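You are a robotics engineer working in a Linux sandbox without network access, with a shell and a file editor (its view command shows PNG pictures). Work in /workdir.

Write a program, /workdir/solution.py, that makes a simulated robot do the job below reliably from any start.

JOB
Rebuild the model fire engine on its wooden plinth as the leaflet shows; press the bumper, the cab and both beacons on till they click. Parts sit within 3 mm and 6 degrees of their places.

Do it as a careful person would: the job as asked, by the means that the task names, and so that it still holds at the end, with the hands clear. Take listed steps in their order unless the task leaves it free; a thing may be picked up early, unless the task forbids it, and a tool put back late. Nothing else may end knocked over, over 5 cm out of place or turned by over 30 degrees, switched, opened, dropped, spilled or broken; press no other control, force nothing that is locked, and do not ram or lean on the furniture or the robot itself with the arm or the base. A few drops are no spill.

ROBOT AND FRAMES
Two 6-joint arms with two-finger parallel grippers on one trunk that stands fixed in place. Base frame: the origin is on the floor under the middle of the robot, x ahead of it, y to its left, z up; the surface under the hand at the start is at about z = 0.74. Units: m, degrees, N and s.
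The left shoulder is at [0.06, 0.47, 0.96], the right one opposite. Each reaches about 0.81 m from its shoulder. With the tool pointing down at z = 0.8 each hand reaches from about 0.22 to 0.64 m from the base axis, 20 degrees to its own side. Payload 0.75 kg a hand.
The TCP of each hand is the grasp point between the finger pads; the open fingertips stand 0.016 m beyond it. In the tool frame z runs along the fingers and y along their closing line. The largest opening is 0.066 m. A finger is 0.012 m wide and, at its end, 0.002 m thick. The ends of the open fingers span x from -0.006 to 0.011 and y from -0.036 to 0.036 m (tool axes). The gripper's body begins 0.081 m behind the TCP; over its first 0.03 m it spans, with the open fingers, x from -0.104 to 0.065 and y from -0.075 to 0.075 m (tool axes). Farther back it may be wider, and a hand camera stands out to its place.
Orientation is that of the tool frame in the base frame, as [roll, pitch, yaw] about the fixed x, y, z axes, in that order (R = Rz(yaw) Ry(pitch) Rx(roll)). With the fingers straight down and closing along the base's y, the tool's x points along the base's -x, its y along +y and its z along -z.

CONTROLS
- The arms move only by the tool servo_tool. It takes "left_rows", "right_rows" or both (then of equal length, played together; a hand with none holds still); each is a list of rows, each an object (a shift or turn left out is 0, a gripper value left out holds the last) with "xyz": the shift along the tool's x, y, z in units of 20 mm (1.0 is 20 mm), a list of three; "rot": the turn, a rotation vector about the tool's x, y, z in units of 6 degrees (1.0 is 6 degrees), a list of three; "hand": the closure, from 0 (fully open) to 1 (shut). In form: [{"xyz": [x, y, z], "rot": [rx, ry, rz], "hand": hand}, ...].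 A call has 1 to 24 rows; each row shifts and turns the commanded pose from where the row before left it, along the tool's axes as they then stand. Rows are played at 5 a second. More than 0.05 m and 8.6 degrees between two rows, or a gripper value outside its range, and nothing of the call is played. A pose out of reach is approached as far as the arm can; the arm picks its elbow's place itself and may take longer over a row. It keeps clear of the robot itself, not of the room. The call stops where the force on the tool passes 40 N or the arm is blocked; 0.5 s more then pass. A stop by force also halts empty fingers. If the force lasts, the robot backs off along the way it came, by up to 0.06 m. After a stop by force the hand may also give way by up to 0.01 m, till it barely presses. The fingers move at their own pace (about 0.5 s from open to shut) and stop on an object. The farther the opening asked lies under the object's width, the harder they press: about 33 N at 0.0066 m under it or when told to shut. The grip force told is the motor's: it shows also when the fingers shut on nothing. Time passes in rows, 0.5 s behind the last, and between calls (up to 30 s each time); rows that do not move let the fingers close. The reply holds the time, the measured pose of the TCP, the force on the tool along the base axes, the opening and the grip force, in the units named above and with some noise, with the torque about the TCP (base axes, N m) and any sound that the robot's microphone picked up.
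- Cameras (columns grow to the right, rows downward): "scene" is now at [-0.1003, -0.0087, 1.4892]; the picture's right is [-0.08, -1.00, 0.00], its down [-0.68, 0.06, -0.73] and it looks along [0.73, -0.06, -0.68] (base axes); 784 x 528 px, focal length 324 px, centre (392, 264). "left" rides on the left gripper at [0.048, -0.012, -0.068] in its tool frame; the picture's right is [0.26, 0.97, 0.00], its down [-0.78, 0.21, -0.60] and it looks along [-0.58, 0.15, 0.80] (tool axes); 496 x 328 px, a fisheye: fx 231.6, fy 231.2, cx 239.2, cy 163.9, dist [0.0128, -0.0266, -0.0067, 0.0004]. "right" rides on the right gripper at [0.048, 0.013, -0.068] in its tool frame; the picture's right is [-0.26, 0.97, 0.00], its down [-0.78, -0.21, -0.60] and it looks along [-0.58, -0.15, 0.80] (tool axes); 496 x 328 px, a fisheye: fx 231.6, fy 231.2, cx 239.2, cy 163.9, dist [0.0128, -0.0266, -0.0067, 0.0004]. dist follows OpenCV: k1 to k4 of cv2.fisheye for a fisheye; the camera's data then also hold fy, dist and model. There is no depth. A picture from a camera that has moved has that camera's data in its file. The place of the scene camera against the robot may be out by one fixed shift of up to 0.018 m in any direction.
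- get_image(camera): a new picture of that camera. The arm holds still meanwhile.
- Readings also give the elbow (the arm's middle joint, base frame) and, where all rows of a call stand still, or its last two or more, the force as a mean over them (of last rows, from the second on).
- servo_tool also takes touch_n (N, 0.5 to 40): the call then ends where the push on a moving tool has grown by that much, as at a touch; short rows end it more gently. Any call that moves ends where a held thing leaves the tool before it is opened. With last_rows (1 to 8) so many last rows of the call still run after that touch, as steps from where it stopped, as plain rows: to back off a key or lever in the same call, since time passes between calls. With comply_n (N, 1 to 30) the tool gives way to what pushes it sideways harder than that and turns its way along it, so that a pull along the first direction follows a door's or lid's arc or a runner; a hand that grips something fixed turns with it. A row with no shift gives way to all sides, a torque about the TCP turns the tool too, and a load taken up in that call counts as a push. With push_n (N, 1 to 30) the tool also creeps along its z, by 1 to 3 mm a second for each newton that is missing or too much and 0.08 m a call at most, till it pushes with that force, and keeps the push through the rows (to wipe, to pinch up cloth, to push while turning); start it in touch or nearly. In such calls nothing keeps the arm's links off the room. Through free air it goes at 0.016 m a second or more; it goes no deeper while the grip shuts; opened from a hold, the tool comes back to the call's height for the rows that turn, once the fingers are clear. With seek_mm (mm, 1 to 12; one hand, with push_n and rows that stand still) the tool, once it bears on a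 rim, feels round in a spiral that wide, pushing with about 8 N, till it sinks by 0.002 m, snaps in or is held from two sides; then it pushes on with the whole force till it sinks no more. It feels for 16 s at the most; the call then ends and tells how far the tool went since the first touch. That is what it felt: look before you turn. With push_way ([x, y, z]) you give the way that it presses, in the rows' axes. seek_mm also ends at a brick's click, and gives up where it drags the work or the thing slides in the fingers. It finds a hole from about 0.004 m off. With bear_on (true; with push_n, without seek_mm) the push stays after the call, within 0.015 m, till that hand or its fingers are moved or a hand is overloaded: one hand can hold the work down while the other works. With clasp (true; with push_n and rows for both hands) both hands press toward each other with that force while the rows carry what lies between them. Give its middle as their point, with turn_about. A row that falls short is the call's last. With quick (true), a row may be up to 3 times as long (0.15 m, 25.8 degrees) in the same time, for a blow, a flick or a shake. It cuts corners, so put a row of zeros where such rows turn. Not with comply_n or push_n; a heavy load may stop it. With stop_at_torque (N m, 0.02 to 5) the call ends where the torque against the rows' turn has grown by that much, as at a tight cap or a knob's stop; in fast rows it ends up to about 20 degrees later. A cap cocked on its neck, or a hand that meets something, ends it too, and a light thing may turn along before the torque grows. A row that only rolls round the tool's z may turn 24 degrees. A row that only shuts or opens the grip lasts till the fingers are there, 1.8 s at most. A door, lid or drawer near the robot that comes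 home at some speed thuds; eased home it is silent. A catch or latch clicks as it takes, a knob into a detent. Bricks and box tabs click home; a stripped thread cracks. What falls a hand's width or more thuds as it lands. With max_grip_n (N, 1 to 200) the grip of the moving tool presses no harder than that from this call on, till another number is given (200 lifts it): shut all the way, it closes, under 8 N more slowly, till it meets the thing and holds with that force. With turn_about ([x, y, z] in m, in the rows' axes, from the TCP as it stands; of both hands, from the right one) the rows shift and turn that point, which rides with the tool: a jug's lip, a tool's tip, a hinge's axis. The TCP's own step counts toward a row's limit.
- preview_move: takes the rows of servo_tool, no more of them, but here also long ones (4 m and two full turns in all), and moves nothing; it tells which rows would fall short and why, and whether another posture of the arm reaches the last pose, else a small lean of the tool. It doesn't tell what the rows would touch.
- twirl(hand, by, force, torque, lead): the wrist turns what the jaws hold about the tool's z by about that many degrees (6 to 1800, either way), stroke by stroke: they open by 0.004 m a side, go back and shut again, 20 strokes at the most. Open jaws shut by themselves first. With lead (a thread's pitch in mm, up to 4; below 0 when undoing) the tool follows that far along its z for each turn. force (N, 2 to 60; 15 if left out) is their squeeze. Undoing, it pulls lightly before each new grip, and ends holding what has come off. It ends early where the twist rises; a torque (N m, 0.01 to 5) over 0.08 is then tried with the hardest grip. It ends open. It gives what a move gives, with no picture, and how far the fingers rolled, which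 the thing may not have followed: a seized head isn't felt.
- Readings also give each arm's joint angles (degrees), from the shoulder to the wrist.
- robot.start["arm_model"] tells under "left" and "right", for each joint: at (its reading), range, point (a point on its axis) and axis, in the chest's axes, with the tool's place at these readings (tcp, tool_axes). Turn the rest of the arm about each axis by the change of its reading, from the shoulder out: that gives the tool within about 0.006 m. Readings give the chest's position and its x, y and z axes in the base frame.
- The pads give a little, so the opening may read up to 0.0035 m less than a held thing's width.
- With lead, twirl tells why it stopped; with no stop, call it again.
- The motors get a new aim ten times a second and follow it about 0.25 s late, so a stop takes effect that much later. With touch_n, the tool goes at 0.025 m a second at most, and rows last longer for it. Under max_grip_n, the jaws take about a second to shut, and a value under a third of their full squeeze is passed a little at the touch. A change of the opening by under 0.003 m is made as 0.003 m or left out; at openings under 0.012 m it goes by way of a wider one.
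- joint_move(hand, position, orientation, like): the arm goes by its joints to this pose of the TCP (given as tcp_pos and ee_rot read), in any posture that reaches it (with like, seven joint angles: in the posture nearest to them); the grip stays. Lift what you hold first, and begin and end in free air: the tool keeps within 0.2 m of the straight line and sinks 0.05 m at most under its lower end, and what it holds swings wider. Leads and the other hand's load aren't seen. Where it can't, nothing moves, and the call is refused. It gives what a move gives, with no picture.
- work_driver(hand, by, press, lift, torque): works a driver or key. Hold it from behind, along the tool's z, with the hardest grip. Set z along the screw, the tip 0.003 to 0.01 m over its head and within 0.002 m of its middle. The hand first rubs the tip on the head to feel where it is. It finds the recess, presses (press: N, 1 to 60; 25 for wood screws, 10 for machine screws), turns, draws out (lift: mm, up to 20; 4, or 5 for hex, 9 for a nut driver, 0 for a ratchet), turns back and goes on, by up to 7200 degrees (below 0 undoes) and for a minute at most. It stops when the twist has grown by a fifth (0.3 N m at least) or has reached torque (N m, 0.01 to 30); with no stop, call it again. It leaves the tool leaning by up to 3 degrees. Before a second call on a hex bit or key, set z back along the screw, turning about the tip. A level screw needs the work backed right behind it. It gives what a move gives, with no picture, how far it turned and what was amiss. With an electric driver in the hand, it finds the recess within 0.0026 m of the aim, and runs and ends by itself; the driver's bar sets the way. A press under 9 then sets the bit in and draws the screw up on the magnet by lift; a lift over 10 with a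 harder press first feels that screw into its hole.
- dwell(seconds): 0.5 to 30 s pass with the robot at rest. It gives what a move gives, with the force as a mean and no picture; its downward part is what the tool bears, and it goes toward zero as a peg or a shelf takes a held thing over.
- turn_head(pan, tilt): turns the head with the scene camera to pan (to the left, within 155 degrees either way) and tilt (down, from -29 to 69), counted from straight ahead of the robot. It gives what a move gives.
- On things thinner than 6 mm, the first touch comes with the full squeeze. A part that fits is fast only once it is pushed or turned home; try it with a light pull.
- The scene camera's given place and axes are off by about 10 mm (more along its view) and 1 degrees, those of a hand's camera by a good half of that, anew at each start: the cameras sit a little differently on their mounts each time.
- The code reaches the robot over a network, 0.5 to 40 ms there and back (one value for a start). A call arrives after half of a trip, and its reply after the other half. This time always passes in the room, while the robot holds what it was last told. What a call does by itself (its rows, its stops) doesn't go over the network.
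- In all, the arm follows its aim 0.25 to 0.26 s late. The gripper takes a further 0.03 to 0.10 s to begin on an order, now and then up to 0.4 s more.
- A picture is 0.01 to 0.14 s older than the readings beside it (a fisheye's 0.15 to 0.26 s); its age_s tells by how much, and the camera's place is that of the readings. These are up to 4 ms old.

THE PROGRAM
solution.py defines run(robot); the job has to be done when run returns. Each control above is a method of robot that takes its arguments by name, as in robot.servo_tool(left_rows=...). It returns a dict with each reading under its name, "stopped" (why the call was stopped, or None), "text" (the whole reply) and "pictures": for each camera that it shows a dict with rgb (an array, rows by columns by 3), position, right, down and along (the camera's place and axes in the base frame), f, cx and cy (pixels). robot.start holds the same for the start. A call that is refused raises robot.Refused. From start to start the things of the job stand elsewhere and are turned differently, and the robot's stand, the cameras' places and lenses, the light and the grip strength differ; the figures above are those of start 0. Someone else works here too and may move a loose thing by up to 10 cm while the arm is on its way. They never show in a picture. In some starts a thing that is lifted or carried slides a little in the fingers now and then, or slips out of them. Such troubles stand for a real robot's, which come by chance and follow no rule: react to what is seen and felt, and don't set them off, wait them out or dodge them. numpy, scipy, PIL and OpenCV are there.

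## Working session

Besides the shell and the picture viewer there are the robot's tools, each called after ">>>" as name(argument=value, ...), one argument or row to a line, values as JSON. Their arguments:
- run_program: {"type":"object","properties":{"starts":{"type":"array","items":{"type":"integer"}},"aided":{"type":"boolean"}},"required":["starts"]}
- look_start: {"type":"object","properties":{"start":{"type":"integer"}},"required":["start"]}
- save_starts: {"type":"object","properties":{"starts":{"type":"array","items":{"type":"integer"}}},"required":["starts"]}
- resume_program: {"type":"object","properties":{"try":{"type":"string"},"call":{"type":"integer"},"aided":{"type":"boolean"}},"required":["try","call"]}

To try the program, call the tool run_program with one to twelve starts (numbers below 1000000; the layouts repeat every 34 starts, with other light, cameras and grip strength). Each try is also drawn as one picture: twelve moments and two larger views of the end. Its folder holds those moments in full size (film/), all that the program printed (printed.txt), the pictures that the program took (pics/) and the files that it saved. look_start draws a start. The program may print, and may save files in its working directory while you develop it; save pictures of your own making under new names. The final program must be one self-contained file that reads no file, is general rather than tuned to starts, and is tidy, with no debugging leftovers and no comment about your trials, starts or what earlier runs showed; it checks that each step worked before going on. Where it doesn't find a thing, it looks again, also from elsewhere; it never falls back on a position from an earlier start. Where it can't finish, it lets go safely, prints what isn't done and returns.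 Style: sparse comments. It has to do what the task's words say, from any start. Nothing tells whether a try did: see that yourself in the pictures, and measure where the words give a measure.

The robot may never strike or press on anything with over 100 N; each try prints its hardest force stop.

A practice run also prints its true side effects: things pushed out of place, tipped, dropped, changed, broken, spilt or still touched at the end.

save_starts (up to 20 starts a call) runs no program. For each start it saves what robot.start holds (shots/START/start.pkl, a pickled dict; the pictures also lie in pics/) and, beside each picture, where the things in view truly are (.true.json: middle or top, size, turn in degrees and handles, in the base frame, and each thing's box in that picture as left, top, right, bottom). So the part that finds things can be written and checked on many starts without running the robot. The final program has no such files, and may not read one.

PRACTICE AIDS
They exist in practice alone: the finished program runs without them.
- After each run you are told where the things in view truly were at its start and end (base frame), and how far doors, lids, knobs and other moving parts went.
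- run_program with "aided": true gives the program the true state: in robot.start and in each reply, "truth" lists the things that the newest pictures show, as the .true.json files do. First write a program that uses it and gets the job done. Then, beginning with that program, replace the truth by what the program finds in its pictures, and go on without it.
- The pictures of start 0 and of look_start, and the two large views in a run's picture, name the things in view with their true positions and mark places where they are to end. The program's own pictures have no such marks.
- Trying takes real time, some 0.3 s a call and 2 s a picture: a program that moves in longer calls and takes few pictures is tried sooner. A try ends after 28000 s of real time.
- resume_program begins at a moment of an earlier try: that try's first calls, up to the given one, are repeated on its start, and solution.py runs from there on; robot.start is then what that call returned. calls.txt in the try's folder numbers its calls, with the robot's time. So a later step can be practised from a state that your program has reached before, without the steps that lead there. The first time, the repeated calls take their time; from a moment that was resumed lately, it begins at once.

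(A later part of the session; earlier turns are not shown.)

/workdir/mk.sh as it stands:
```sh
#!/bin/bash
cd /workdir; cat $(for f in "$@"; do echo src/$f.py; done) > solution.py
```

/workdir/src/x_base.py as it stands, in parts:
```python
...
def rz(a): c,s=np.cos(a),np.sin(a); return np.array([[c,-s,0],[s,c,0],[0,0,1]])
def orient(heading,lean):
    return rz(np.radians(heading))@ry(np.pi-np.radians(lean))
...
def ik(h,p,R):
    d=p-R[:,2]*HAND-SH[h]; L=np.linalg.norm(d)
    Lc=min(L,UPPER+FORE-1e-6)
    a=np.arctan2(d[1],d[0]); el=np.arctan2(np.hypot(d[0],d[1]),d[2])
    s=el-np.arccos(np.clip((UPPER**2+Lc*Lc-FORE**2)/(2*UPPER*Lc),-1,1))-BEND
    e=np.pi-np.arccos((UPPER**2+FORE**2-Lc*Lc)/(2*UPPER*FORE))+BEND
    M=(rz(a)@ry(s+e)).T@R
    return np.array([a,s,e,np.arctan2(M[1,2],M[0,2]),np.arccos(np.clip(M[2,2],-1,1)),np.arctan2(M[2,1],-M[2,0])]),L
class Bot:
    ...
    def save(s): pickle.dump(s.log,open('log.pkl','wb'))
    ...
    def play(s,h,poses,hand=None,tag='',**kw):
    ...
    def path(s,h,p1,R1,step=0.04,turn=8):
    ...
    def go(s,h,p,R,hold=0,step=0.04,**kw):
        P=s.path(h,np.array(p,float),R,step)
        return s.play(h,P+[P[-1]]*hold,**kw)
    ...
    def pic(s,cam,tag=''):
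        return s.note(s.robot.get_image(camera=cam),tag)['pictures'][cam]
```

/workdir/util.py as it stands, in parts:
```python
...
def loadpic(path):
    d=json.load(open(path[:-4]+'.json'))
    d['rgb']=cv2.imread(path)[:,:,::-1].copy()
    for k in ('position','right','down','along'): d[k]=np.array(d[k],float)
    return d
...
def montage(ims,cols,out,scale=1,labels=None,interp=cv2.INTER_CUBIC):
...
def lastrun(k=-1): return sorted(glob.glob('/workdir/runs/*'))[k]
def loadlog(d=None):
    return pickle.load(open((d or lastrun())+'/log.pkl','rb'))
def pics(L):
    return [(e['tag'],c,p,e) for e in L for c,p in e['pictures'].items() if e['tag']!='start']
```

View /workdir/v/a.png

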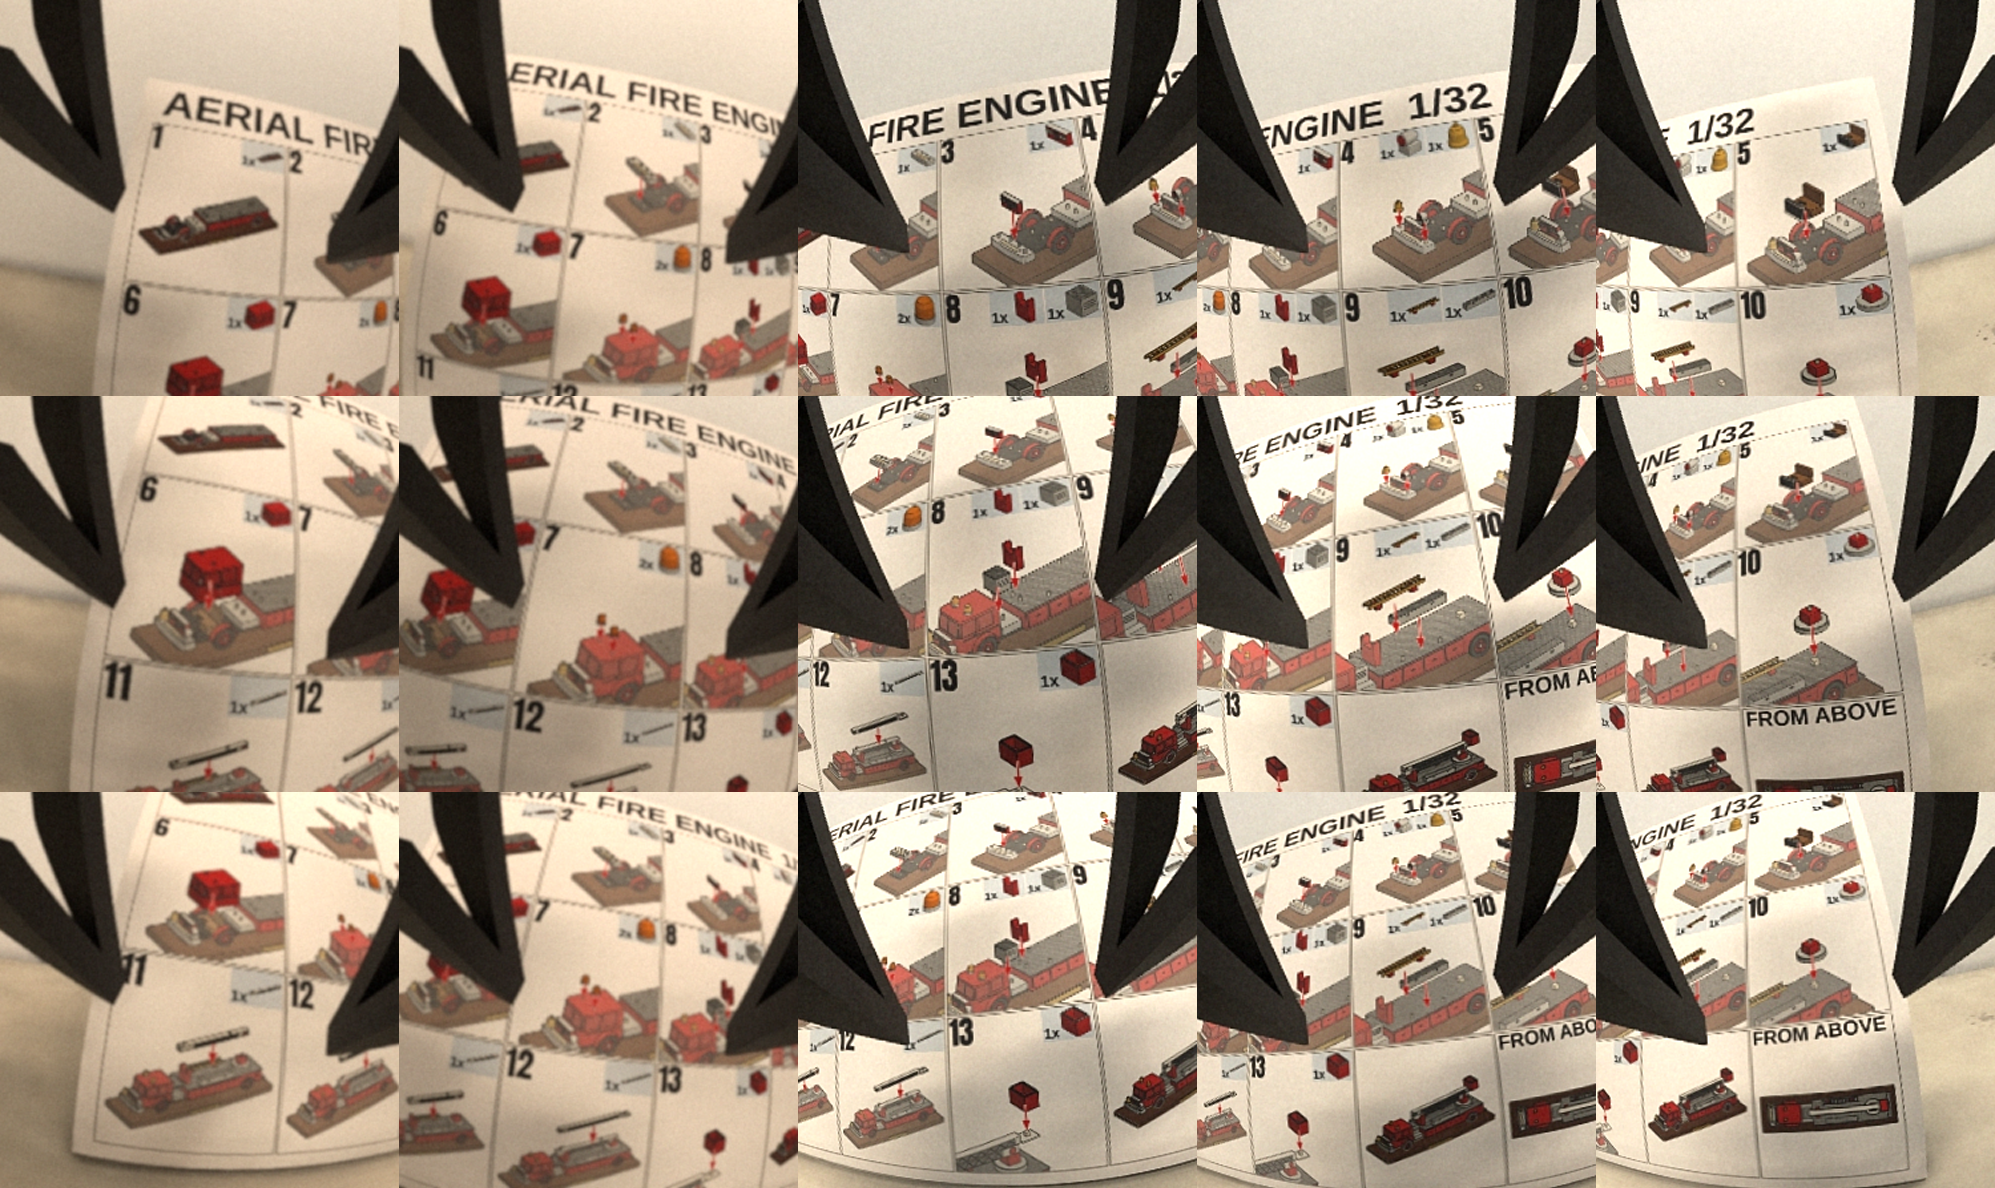

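```bash
cd /workdir
python3 -c "
from util import *
for s in range(34):
    o=[]
    for c in ('left','right','scene'):
        p=loadpic(f'shots/{s}/pics/000_{c}.png'); g=p['rgb'].astype(np.float32).mean(2)
        def gm(g): return np.hypot(cv2.Sobel(g,5,1,0),cv2.Sobel(g,5,0,1))
        a=gm(g); bb=gm(cv2.GaussianBlur(g,(0,0),1.5)); m=(a>np.percentile(a,99.3))
        r=np.median(a[m]/bb[m]); sig=1.5/np.sqrt(r*r-1)
        n=np.median(np.abs(g-cv2.GaussianBlur(g,(0,0),1.5))[g>40])*1.48
        o.append('%s blur %.2f noise %.1f mean %3d'%(c[0],sig,n,g.mean()))
    print(s,' | '.join(o))
L=loadlog()
for e in L:
    if e['stopped']: print(e['left_tcp_pos'],e['left_force'],e['left_joint angles'])
"
```

```text
0 l blur 1.04 noise 2.7 mean  71 | r blur 1.07 noise 1.4 mean  71 | s blur 0.59 noise 2.5 mean  89
1 l blur 1.14 noise 1.9 mean  87 | r blur 0.78 noise 2.7 mean  72 | s blur 0.76 noise 2.3 mean 103
2 l blur 0.82 noise 2.9 mean  68 | r blur 0.82 noise 2.9 mean  76 | s blur 0.69 noise 1.0 mean  98
3 l blur 0.84 noise 3.6 mean  69 | r blur 0.87 noise 1.5 mean  72 | s blur 0.70 noise 1.8 mean  91
4 l blur 0.77 noise 2.4 mean  80 | r blur 1.16 noise 1.5 mean  96 | s blur 0.65 noise 0.9 mean 100
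5 l blur 1.08 noise 2.1 mean  68 | r blur 1.00 noise 2.4 mean  85 | s blur 0.59 noise 1.3 mean  98
6 l blur 0.94 noise 2.4 mean  75 | r blur 0.80 noise 2.0 mean  80 | s blur 0.62 noise 1.1 mean  79
7 l blur 1.14 noise 2.7 mean  74 | r blur 1.00 noise 1.2 mean  73 | s blur 0.74 noise 1.8 mean  85
8 l blur 0.79 noise 2.6 mean  75 | r blur 0.73 noise 1.4 mean  85 | s blur 0.75 noise 1.4 mean 103
9 l blur 0.82 noise 2.1 mean  90 | r blur 0.87 noise 1.2 mean  72 | s blur 0.68 noise 2.1 mean  79
10 l blur 1.06 noise 2.0 mean  95 | r blur 0.78 noise 1.9 mean  94 | s blur 0.76 noise 1.1 mean 131
11 l blur 0.79 noise 2.7 mean  81 | r blur 1.17 noise 1.3 mean 103 | s blur 0.56 noise 1.8 mean 107
12 l blur 1.16 noise 2.7 mean  82 | r blur 0.87 noise 1.0 mean  86 | s blur 0.66 noise 2.4 mean  97
13 l blur 0.93 noise 2.6 mean  88 | r blur 0.92 noise 1.7 mean  92 | s blur 0.67 noise 1.8 mean 102
14 l blur 0.77 noise 1.9 mean  75 | r blur 1.04 noise 2.3 mean  72 | s blur 0.60 noise 1.8 mean 104
15 l blur 0.97 noise 2.2 mean  98 | r blur 0.86 noise 1.5 mean 106 | s blur 0.72 noise 1.0 mean 108
16 l blur 0.90 noise 1.5 mean  61 | r blur 1.20 noise 2.0 mean  72 | s blur 0.65 noise 0.8 mean  84
17 l blur 0.77 noise 1.6 mean  97 | r blur 0.73 noise 2.9 mean  97 | s blur 0.66 noise 1.3 mean 118
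18 l blur 1.22 noise 1.4 mean  60 | r blur 1.27 noise 1.7 mean  84 | s blur 0.71 noise 2.2 mean  87
19 l blur 0.98 noise 3.2 mean  77 | r blur 0.81 noise 2.6 mean  87 | s blur 0.57 noise 2.0 mean  81
20 l blur 0.74 noise 2.9 mean  87 | r blur 0.90 noise 1.8 mean  75 | s blur 0.57 noise 1.8 mean  85
21 l blur 1.29 noise 2.1 mean  71 | r blur 0.73 noise 2.5 mean  95 | s blur 0.54 noise 1.9 mean  77
22 l blur 1.17 noise 2.2 mean  72 | r blur 1.19 noise 1.0 mean  74 | s blur 0.73 noise 1.6 mean  88
23 l blur 0.79 noise 1.6 mean  64 | r blur 0.85 noise 1.3 mean  82 | s blur 0.68 noise 1.0 mean  94
24 l blur 0.90 noise 1.9 mean  64 | r blur 0.95 noise 1.4 mean  77 | s blur 0.66 noise 0.7 mean  87
25 l blur 0.98 noise 2.3 mean  74 | r blur 0.76 noise 2.2 mean  90 | s blur 0.70 noise 1.4 mean  87
26 l blur 1.18 noise 2.4 mean  71 | r blur 0.76 noise 3.2 mean  84 | s blur 0.65 noise 1.3 mean  99
27 l blur 0.96 noise 1.8 mean  90 | r blur 0.99 noise 1.3 mean  81 | s blur 0.74 noise 0.8 mean  85
28 l blur 0.93 noise 2.6 mean  78 | r blur 0.76 noise 2.4 mean  83 | s blur 0.76 noise 2.3 mean  98
29 l blur 0.83 noise 2.3 mean  60 | r blur 0.82 noise 2.0 mean  73 | s blur 0.60 noise 2.3 mean  86
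30 l blur 1.01 noise 3.1 mean  78 | r blur 0.86 noise 1.3 mean  78 | s blur 0.78 noise 1.5 mean 106
31 l blur 1.18 noise 1.6 mean  78 | r blur 0.83 noise 2.3 mean  78 | s blur 0.73 noise 0.9 mean  92
32 l blur 0.97 noise 2.0 mean  69 | r blur 0.90 noise 1.3 mean  90 | s blur 0.74 noise 1.1 mean  96
33 l blur 1.32 noise 1.7 mean  78 | r blur 0.89 noise 3.1 mean  84 | s blur 0.57 noise 1.1 mean  76
[0.5602, -0.0134, 0.8647] [-12.3, 14.1, 0.1] [48.6, 55.0, 0.0, 48.6, -25.6, 39.9, 33.3]
```

```bash
cd /workdir; cat > src/x3.py <<'E'
CAM={'left':np.array([0.048,-0.012,-0.068]),'right':np.array([0.048,0.013,-0.068])}
def viewpose(h,c,hd,lean,d,zmin):
    for dl in (0,-8,8,-16,16,-24,24,-32,-40):
        l=lean+dl
        if abs(l)>30: continue
        R=orient(hd,l); ax=np.array([-0.58,0.15*(1 if h=='left' else -1),0.8]); dd=d
        while True:
            p=c-R@(CAM[h]+ax*dd)
            if p[2]>=zmin: break
            dd+=0.003
        q,L=ik(h,p,R)
        far=max((p+R@[x,y,-0.09])[0] for x in(-0.11,0.07) for y in (-0.08,0.08))
        if L<0.575 and abs(q[5])<np.radians(168) and (far<0.67 or p[1]>0.3 or p[1]<-0.4) and q[4]<np.radians(120): return p,R
def run(robot):
    b=Bot(robot)
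    home={'left':[0.3,0.45,1.0],'right':[0.3,-0.45,1.0]}
    for h in home: b.go(h,home[h],orient(0,0))
    b.pic('scene','scene')
    for h in home: b.pic(h,'home')
    T=dict(b.truth)
    for h in ('left','right'):
        jobs=[]
        for n,t in T.items():
            if 'board' in n: continue
            c=np.array(t['centre']); top=t['foot_top_z'][1]; u=rz(np.radians(t['yaw']))[:,0]
            cs=[c]
            if 'chassis' in n: cs=[c+u*s+[0,0,dz] for s,dz in ((-0.14,0),(-0.07,0.01),(0.02,0.02),(0.12,0.02))]
            if n.endswith(' boom'): cs=[c+u*0.07,c-u*0.07]
            for c in cs:
                if (c[1]>-0.04)==(h=='left'): jobs.append((n,c,t['yaw'],top))
        for n,c,yaw,top in jobs:
            V=[]
            big='chassis' in n or n=='fire engine cab'
            for a,l in ((20,0),(110,0),(200,0),(290,0),(65,25),(245,25),(155,25),(335,25)):
                if (n.endswith(' boom') or 'beacon' in n or 'bell' in n) and a not in(20,110,290,65,245): continue
                v=viewpose(h,c,yaw+a,l,0.15 if big else 0.105,top+0.03 if big else max(top+0.02,0.785))
                if v: V.append((ik(h,*v)[0][5],v,a,l))
            V.sort(key=lambda v:v[0])
            if abs(ik(h,*b.cmd[h])[0][5]-V[-1][0])<abs(ik(h,*b.cmd[h])[0][5]-V[0][0]) if V else False: V=V[::-1]
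            for k,(_,(p,R),a,l) in enumerate(V):
                p0,R0=b.cmd[h]; zt=0.875 if k==0 else max(p[2],p0[2])+0.025
                P=b.path(h,np.r_[p0[:2],max(zt,p0[2])],R0); b.cmd[h]=P[-1]
                P+=b.path(h,np.r_[p[:2],max(zt,p[2])],R); b.cmd[h]=P[-1]
                P+=b.path(h,p,R,0.015); b.cmd[h]=(p0,R0)
                b.play(h,P+[P[-1]],tag='mv')
                b.pic(h,'%s|%d|%d'%(n,a,l))
        b.go(h,np.r_[b.cmd[h][0][:2],0.92],b.cmd[h][1])
        b.go(h,home[h],orient(0,0))
    b.save()
E
./mk.sh x_base x3
```

```text
(no output)
```

>>> run_program(
  starts=[17,23],
  aided=true,
)

```text
start 17: the program ran to its end; ended at 448 s after 263 calls; force stops 1, the hardest at 42 N; side effects: none; picture: runs/007_start17/film.png
truly, at the start (base frame, m): fire engine chassis middle [0.496, -0.051, 0.784], turned -91.0 degrees; headlight panel middle [0.583, 0.07, 0.757], turned 174.0 degrees; brass bell middle [0.619, 0.224, 0.748], turned 51.0 degrees; siren middle [0.513, 0.247, 0.758], turned -147.0 degrees; cab interior middle [0.501, 0.389, 0.765], turned -41.0 degrees; engine cover middle [0.283, 0.103, 0.761], turned -58.0 degrees; tool locker middle [0.49, -0.43, 0.755], turned -161.0 degrees; yellow ladder middle [0.596, -0.361, 0.752], turned 116.0 degrees; boom cradle middle [0.415, -0.318, 0.767], turned 38.0 degrees; boom turret middle [0.319, -0.392, 0.764], turned -58.0 degrees; main boom middle [0.386, -0.055, 0.758], turned -88.0 degrees; basket boom middle [0.408, 0.194, 0.754], turned 172.0 degrees; rescue basket middle [0.326, -0.27, 0.76], turned -135.0 degrees; front bumper middle [0.592, 0.338, 0.756], turned 174.0 degrees; fire engine cab middle [0.38, 0.308, 0.778], turned -49.0 degrees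; amber beacon middle [0.337, 0.101, 0.755], turned -82.0 degrees
truly, at the end (base frame, m): fire engine chassis middle [0.501, -0.043, 0.784], turned -89.0 degrees; headlight panel middle [0.583, 0.07, 0.757], turned 174.0 degrees; siren middle [0.513, 0.247, 0.758], turned -147.0 degrees; cab interior middle [0.501, 0.389, 0.765], turned -41.0 degrees; engine cover middle [0.283, 0.103, 0.761], turned -58.0 degrees; tool locker middle [0.49, -0.43, 0.755], turned -161.0 degrees; yellow ladder middle [0.596, -0.361, 0.752], turned 116.0 degrees; boom cradle middle [0.415, -0.318, 0.767], turned 38.0 degrees; boom turret middle [0.319, -0.392, 0.764], turned -58.0 degrees; main boom middle [0.386, -0.055, 0.758], turned -88.0 degrees; basket boom middle [0.408, 0.194, 0.754], turned 172.0 degrees; rescue basket middle [0.326, -0.27, 0.76], turned -135.0 degrees; front bumper middle [0.592, 0.338, 0.756], turned 174.0 degrees; fire engine cab middle [0.38, 0.308, 0.778], turned -49.0 degrees; amber beacon middle [0.337, 0.101, 0.755], turned -82.0 degrees; amber beacon middle [0.365, 0.1, 0.755], turned 4.0 degrees
stopped mv stopped in row 23 (right hand): the force on the tool passed its limit at 42 N (the readings are from after the stop); the commanded pose is now the measured one

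start 23: the program ran to its end; ended at 509 s after 267 calls; force stops 1, the hardest at 41 N; side effects: none; picture: runs/007_start23/film.png
truly, at the start (base frame, m): fire engine chassis middle [0.501, -0.094, 0.784], turned -91.0 degrees; headlight panel middle [0.566, 0.277, 0.757], turned 87.0 degrees; brass bell middle [0.591, 0.026, 0.756], turned 138.0 degrees; siren middle [0.589, 0.199, 0.758], turned -91.0 degrees; cab interior middle [0.373, 0.355, 0.763], turned -177.0 degrees; engine cover middle [0.407, 0.096, 0.761], turned 131.0 degrees; tool locker middle [0.566, -0.394, 0.755], turned 133.0 degrees; yellow ladder middle [0.546, -0.485, 0.755], turned -8.0 degrees; boom cradle middle [0.449, -0.487, 0.767], turned 73.0 degrees; boom turret middle [0.335, -0.409, 0.764], turned -91.0 degrees; main boom middle [0.389, -0.136, 0.758], turned 76.0 degrees; basket boom middle [0.321, -0.107, 0.754], turned -90.0 degrees; rescue basket middle [0.316, -0.474, 0.76], turned 52.0 degrees; front bumper middle [0.691, 0.203, 0.748], turned -153.0 degrees; fire engine cab middle [0.437, 0.234, 0.778], turned -153.0 degrees; amber beacon middle [0.334, 0.193, 0.755], turned -82.0 degrees
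truly, at the end (base frame, m): fire engine chassis middle [0.514, -0.088, 0.784], turned -93.0 degrees; headlight panel middle [0.567, 0.277, 0.757], turned 87.0 degrees; siren middle [0.59, 0.199, 0.758], turned -91.0 degrees; cab interior middle [0.373, 0.355, 0.763], turned -177.0 degrees; engine cover middle [0.407, 0.096, 0.761], turned 131.0 degrees; tool locker middle [0.566, -0.394, 0.755], turned 133.0 degrees; yellow ladder middle [0.546, -0.485, 0.755], turned -8.0 degrees; boom cradle middle [0.449, -0.487, 0.767], turned 73.0 degrees; boom turret middle [0.335, -0.409, 0.764], turned -91.0 degrees; main boom middle [0.375, -0.204, 0.758], turned 76.0 degrees; basket boom middle [0.321, -0.107, 0.754], turned -90.0 degrees; rescue basket middle [0.316, -0.474, 0.76], turned 52.0 degrees; front bumper middle [0.691, 0.203, 0.748], turned -153.0 degrees; fire engine cab middle [0.437, 0.234, 0.778], turned -153.0 degrees; amber beacon middle [0.334, 0.193, 0.755], turned -82.0 degrees; amber beacon middle [0.282, 0.087, 0.755], turned 125.0 degrees
stopped mv stopped in row 12 (right hand): the force on the tool passed its limit at 41 N (the readings are from after the stop); the commanded pose is now the measured one
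```

```bash
cd /workdir; ls runs; python3 -c "
from util import *
import collections
for d in (lastrun(-2),lastrun()):
    print(collections.Counter(t.split('|')[0] for t,c,p,e in pics(loadlog(d))))
"
```

```text
003_start5
004_start0
005_start0
006_start21
007_start17
007_start23
Counter({'fire engine chassis': 22, 'main boom': 10, 'basket boom': 10, 'siren': 8, 'cab interior': 8, 'engine cover': 8, 'front bumper': 8, 'tool locker': 8, 'boom cradle': 8, 'boom turret': 8, 'rescue basket': 8, 'fire engine cab': 7, 'amber beacon': 5, 'yellow ladder': 5, 'home': 2, 'headlight panel': 2, 'scene': 1, 'brass bell': 1})
Counter({'fire engine chassis': 22, 'basket boom': 10, 'main boom': 10, 'engine cover': 8, 'fire engine cab': 8, 'tool locker': 8, 'yellow ladder': 8, 'boom cradle': 8, 'boom turret': 8, 'rescue basket': 8, 'headlight panel': 7, 'cab interior': 7, 'amber beacon': 5, 'siren': 4, 'home': 2, 'scene': 1})
```

```bash
cd /workdir; python3 -c "
from util import *
for d in (lastrun(-2),lastrun()):
    L=loadlog(d); last={}
    for i,e in enumerate(L):
        if e['stopped']: print(i,'STOP',e['right_tcp_pos'],e['right_ee_rot'],e['right_force'],e['right_joint angles'],'prev',L[i-1]['tag'],L[i-1]['right_tcp_pos'],L[i-1]['right_joint angles'],'next',L[i+1]['tag'],e['cmd']['right'][0])
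        for t in e.get('truth') or []:
            n=t['name']
            if 'beacon' in n: continue
            if n in last and np.abs(np.array(last[n])-t['centre']).max()>0.0015: print(i,e['tag'],n,last[n],t['centre'])
            last[n]=t['centre']
P=pics(loadlog(lastrun(-2)))
Q=[x for x in P if x[0].startswith('fire engine chassis')]
montage([p['rgb'][::-1,::-1] for t,c,p,e in Q][:16],4,'v/a.png',1,labels=range(99))
"
```

```text
26 mv fire engine chassis [0.496, -0.051, 0.784] [0.493, -0.048, 0.784]Traceback (most recent call last):
  File "<string>", line 6, in <module>
    if e['stopped']: print(i,'STOP',e['right_tcp_pos'],e['right_ee_rot'],e['right_force'],e['right_joint angles'],'prev',L[i-1]['tag'],L[i-1]['right_tcp_pos'],L[i-1]['right_joint angles'],'next',L[i+1]['tag'],e['cmd']['right'][0])
                                                                                                                                       ~~~~~~^^^^^^^^^^^^^^^^^
KeyError: 'right_tcp_pos'
```

View /workdir/v/a.png

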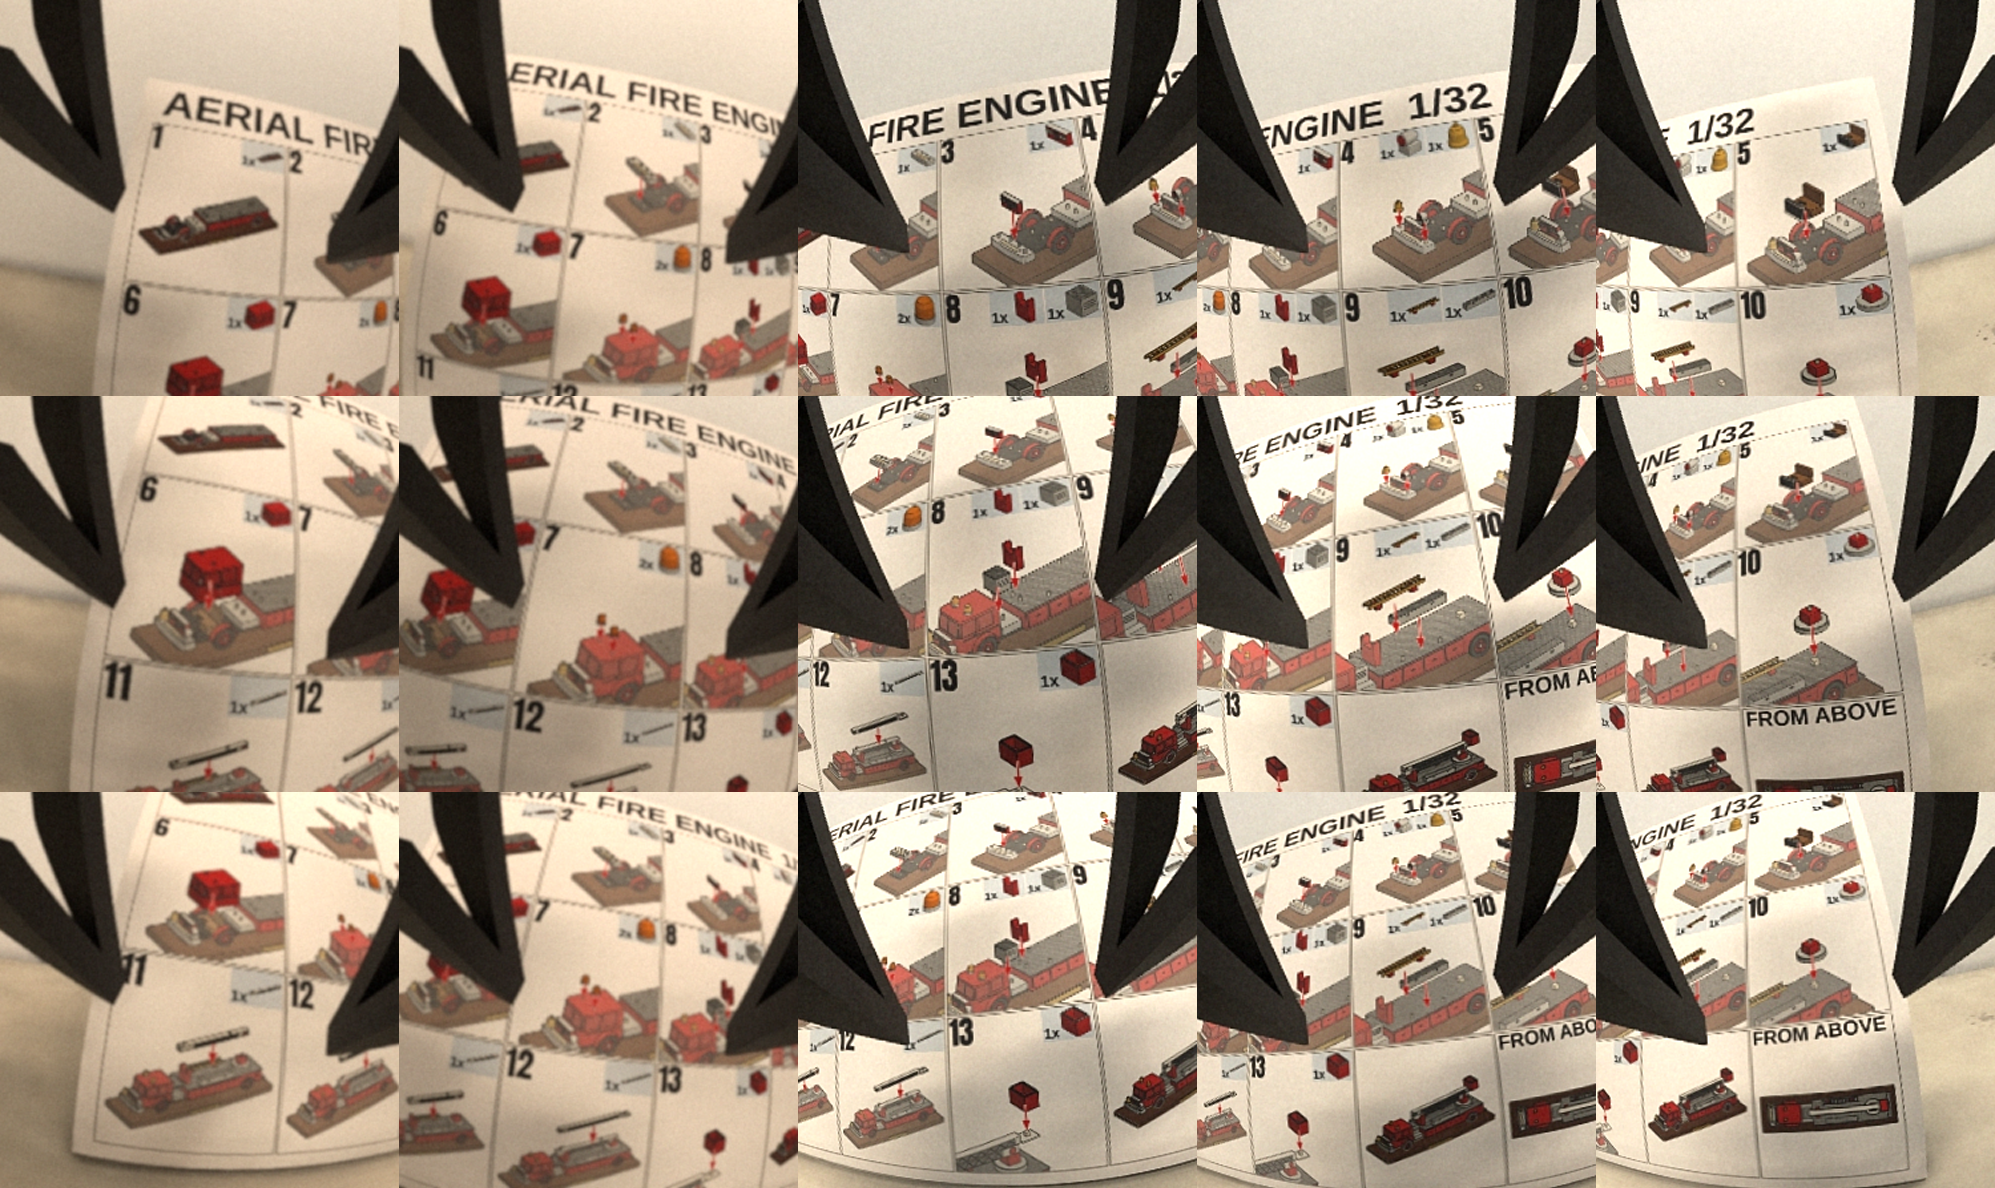

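```bash
cd /workdir; python3 -c "
from util import *
for d in (lastrun(-2),lastrun()):
    L=loadlog(d); last={}
    for i,e in enumerate(L):
        if e['stopped']: print(i,'STOP',e['text'][:900],[k for k in e],'prev',L[i-1]['tag'],L[i-1]['right_tcp_pos'],'next',L[i+1]['tag'],e['cmd']['right'][0])
        for t in e.get('truth') or []:
            n=t['name']
            if 'beacon' in n: continue
            if n in last and np.abs(np.array(last[n])-t['centre']).max()>0.0015: print(i,e['tag'],L[i-1]['tag'],n,last[n],t['centre'])
            last[n]=t['centre']
P=pics(loadlog(lastrun(-2)))
Q=[x for x in P if x[0].startswith('fire engine chassis')]
montage([p['rgb'][::-1,::-1] for t,c,p,e in Q][:16],4,'v/a.png',1,labels=range(99))
" 2>&1 | cut -c1-900
```

```text
Traceback (most recent call last):
  File "<string>", line 6, in <module>
    if e['stopped']: print(i,'STOP',e['text'][:900],[k for k in e],'prev',L[i-1]['tag'],L[i-1]['right_tcp_pos'],'next',L[i+1]['tag'],e['cmd']['right'][0])
                                                                                        ~~~~~~^^^^^^^^^^^^^^^^^
KeyError: 'right_tcp_pos'
26 mv headlight panel|155|25 fire engine chassis [0.496, -0.051, 0.784] [0.493, -0.048, 0.784]
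```

```bash
cd /workdir; python3 -c "
from util import *
for d in (lastrun(-2),lastrun()):
    L=loadlog(d); last={}
    for i,e in enumerate(L):
        if e['stopped']: print(i,'STOP',e['right_tcp_pos'],e['right_ee_rot'],e['right_force'],e['right_joint angles'],'prev',L[i-1]['tag'],list(L[i-1]),'next',L[i+1]['tag'],e['cmd']['right'][0])
        for t in e.get('truth') or []:
            n=t['name']
            if 'beacon' in n: continue
            if n in last and np.abs(np.array(last[n])-t['centre']).max()>0.0015: print(i,e['tag'],L[i-1]['tag'],n,last[n],t['centre'])
            last[n]=t['centre']
" 2>&1 | cut -c1-700; python3 -c "
from util import *
P=pics(loadlog(lastrun(-2)))
Q=[x for x in P if x[0].startswith('fire engine chassis')]
montage([p['rgb'][::-1,::-1] for t,c,p,e in Q][:16],4,'v/b.png',1,labels=range(99))
"
```

```text
26 mv headlight panel|155|25 fire engine chassis [0.496, -0.051, 0.784] [0.493, -0.048, 0.784]
241 STOP [0.4414, -0.1678, 0.8165] [-179.1, 25.7, -19.2] [6.7, 1.8, 4.5] [30.4, 47.6, 0.0, 66.4, 20.0, 83.1, -135.7] prev main boom|110|0 ['stopped', 'text', 'taken', 'truth', 'pictures', 'tag', 'cmd'] next main boom|245|25 [ 0.43970578 -0.15752642  0.79008568]
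241 mv main boom|110|0 fire engine chassis [0.493, -0.048, 0.784] [0.501, -0.043, 0.784]
85 mv engine cover|20|0 main boom [0.389, -0.136, 0.758] [0.375, -0.204, 0.758]
226 STOP [0.4402, -0.1141, 0.8142] [-180.0, 25.2, -36.2] [-0.2, -2.2, 3.3] [34.3, 49.3, 0.0, 63.4, 24.2, 77.4, -117.1] prev main boom|20|0 ['stopped', 'text', 'taken', 'truth', 'pictures', 'tag', 'cmd'] next main boom|65|25 [ 0.44623426 -0.11351663  0.79008568]
226 mv main boom|20|0 fire engine chassis [0.501, -0.094, 0.784] [0.514, -0.088, 0.784]
```

View /workdir/v/b.png

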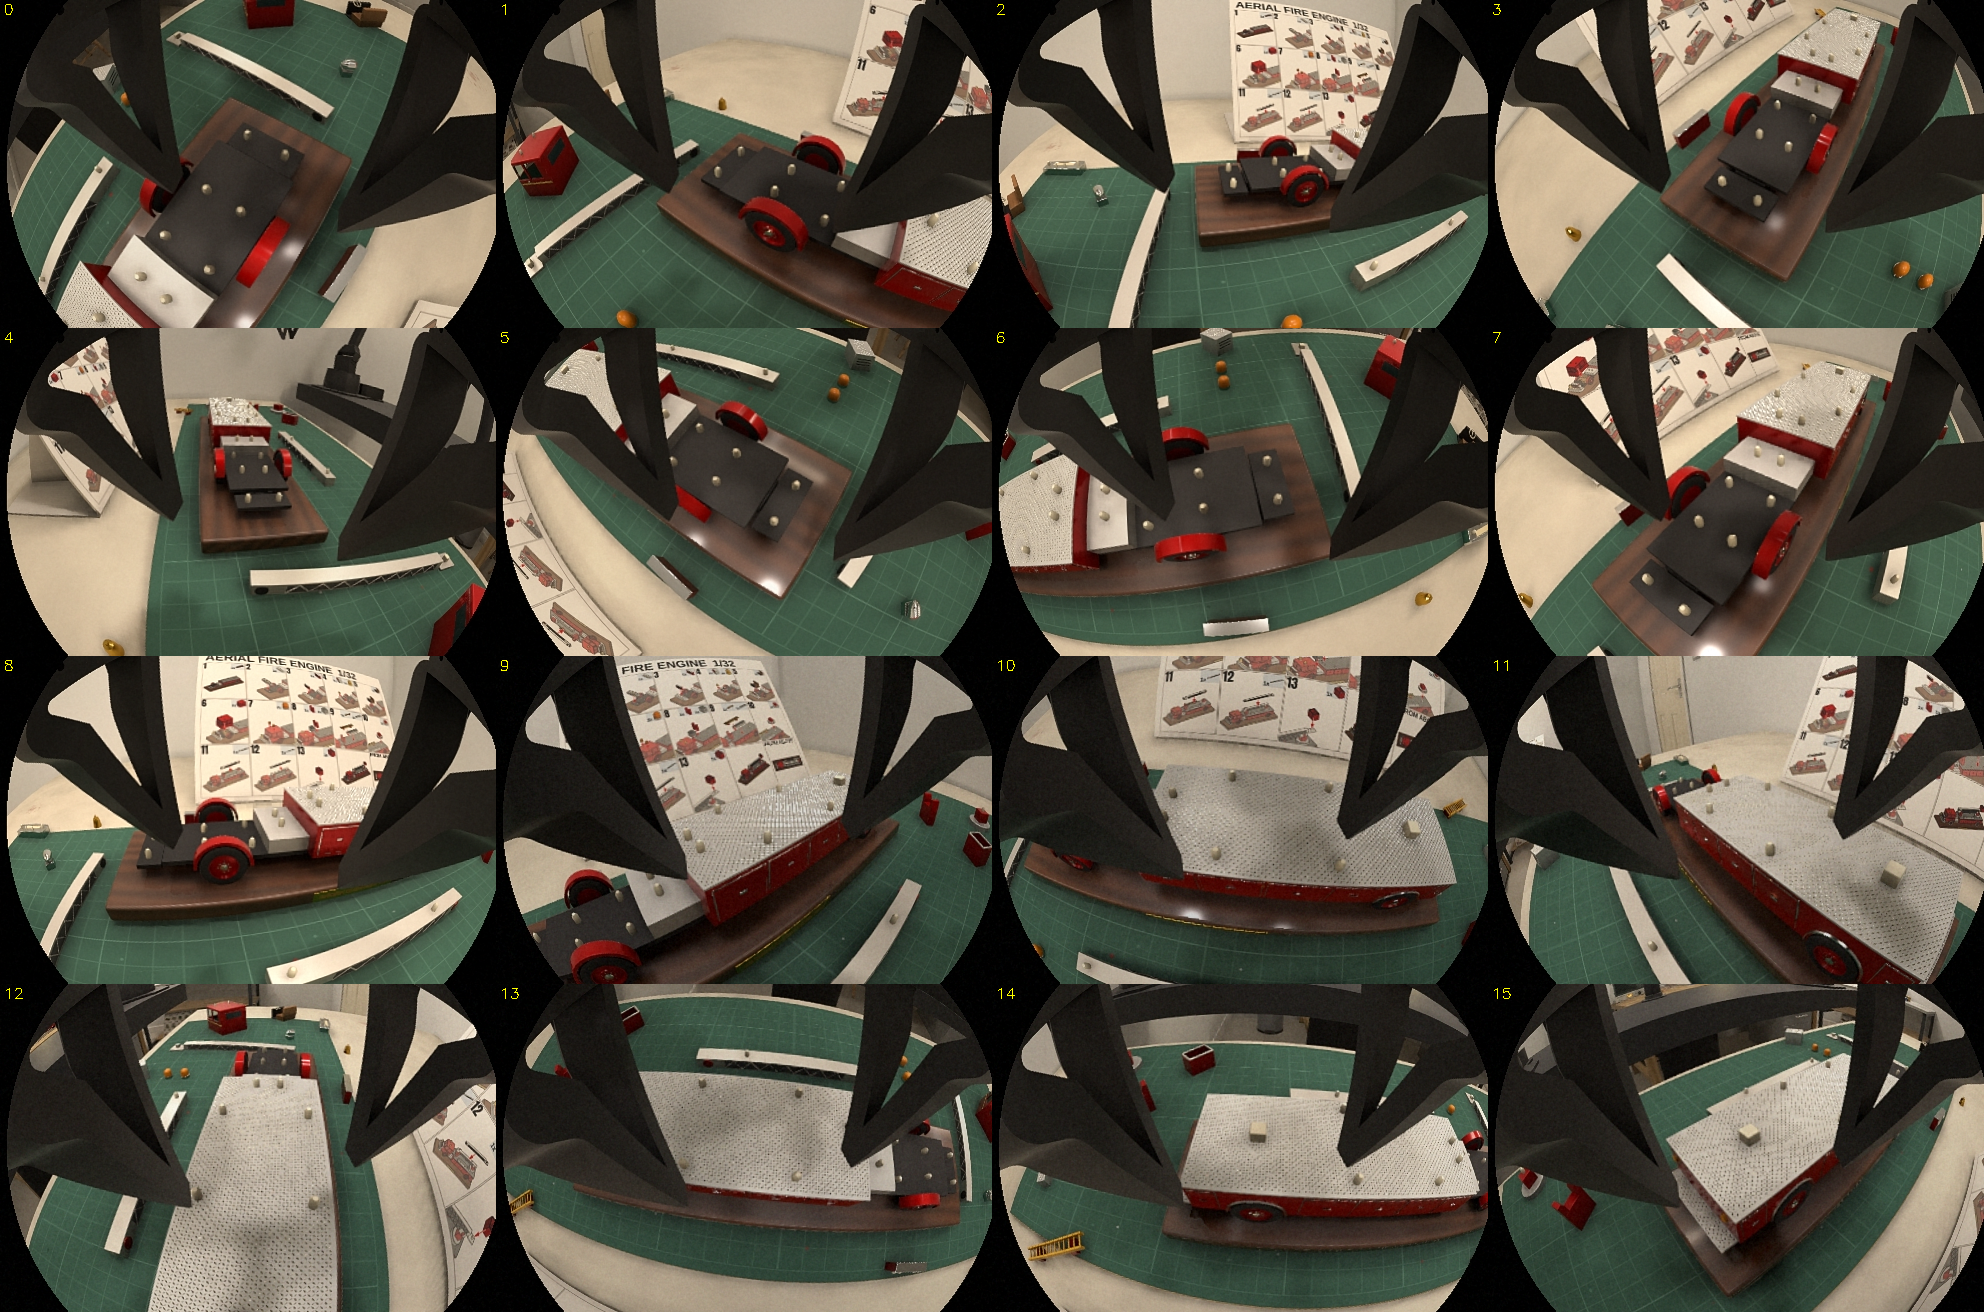

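```bash
cd /workdir; cat > crops.py <<'E'
from util import *
import sys
def crops(runs,name,half=45,sc=2.7,n=8):
    out=[]
    for d in runs:
        for t,c,p,e in pics(loadlog(d)):
            if t.split('|')[0]!=name: continue
            T=[x for x in e['truth'] if x['name']==name and 'box' in x]
            if not T: continue
            b=min((x['box'] for x in T),key=lambda b:abs(b[0]+b[2]-480)+abs(b[1]+b[3]-328)); u,v=(b[0]+b[2])/2,(b[1]+b[3])/2
            if name.endswith(' boom'): u,v=240,155
            im=cv2.getRectSubPix(p['rgb'],(2*half,2*half),(float(u),float(v)))[::-1,::-1]
            im=(255*(im/255.)**0.75).astype(np.uint8)
            out.append(cv2.resize(im,(244,244),interpolation=cv2.INTER_CUBIC))
    out=out[:n]
    return out+[np.zeros((244,244,3),np.uint8)]*(n-len(out))
if __name__=='__main__':
    R=['runs/007_start17','runs/007_start23']
    A=crops(R,'front bumper',100)+crops(R[::-1],'headlight panel',60)+crops(R,'siren',32)+crops(R,'cab interior',85)+crops(R[::-1],'fire engine cab',100)+crops(R,'amber beacon',28,n=5)+crops(R,'brass bell',28,n=1)+crops(R,'engine cover',60,n=2)
    montage(A,8,'v/a.png')
    A=crops(R,'engine cover',60)+crops(R,'tool locker',110)+crops(R[::-1],'yellow ladder',120)+crops(R,'boom cradle',60)+crops(R,'boom turret',70)+crops(R,'rescue basket',60)
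    montage(A,8,'v/b.png')
E
python3 crops.py
```

```text
(no output)
```

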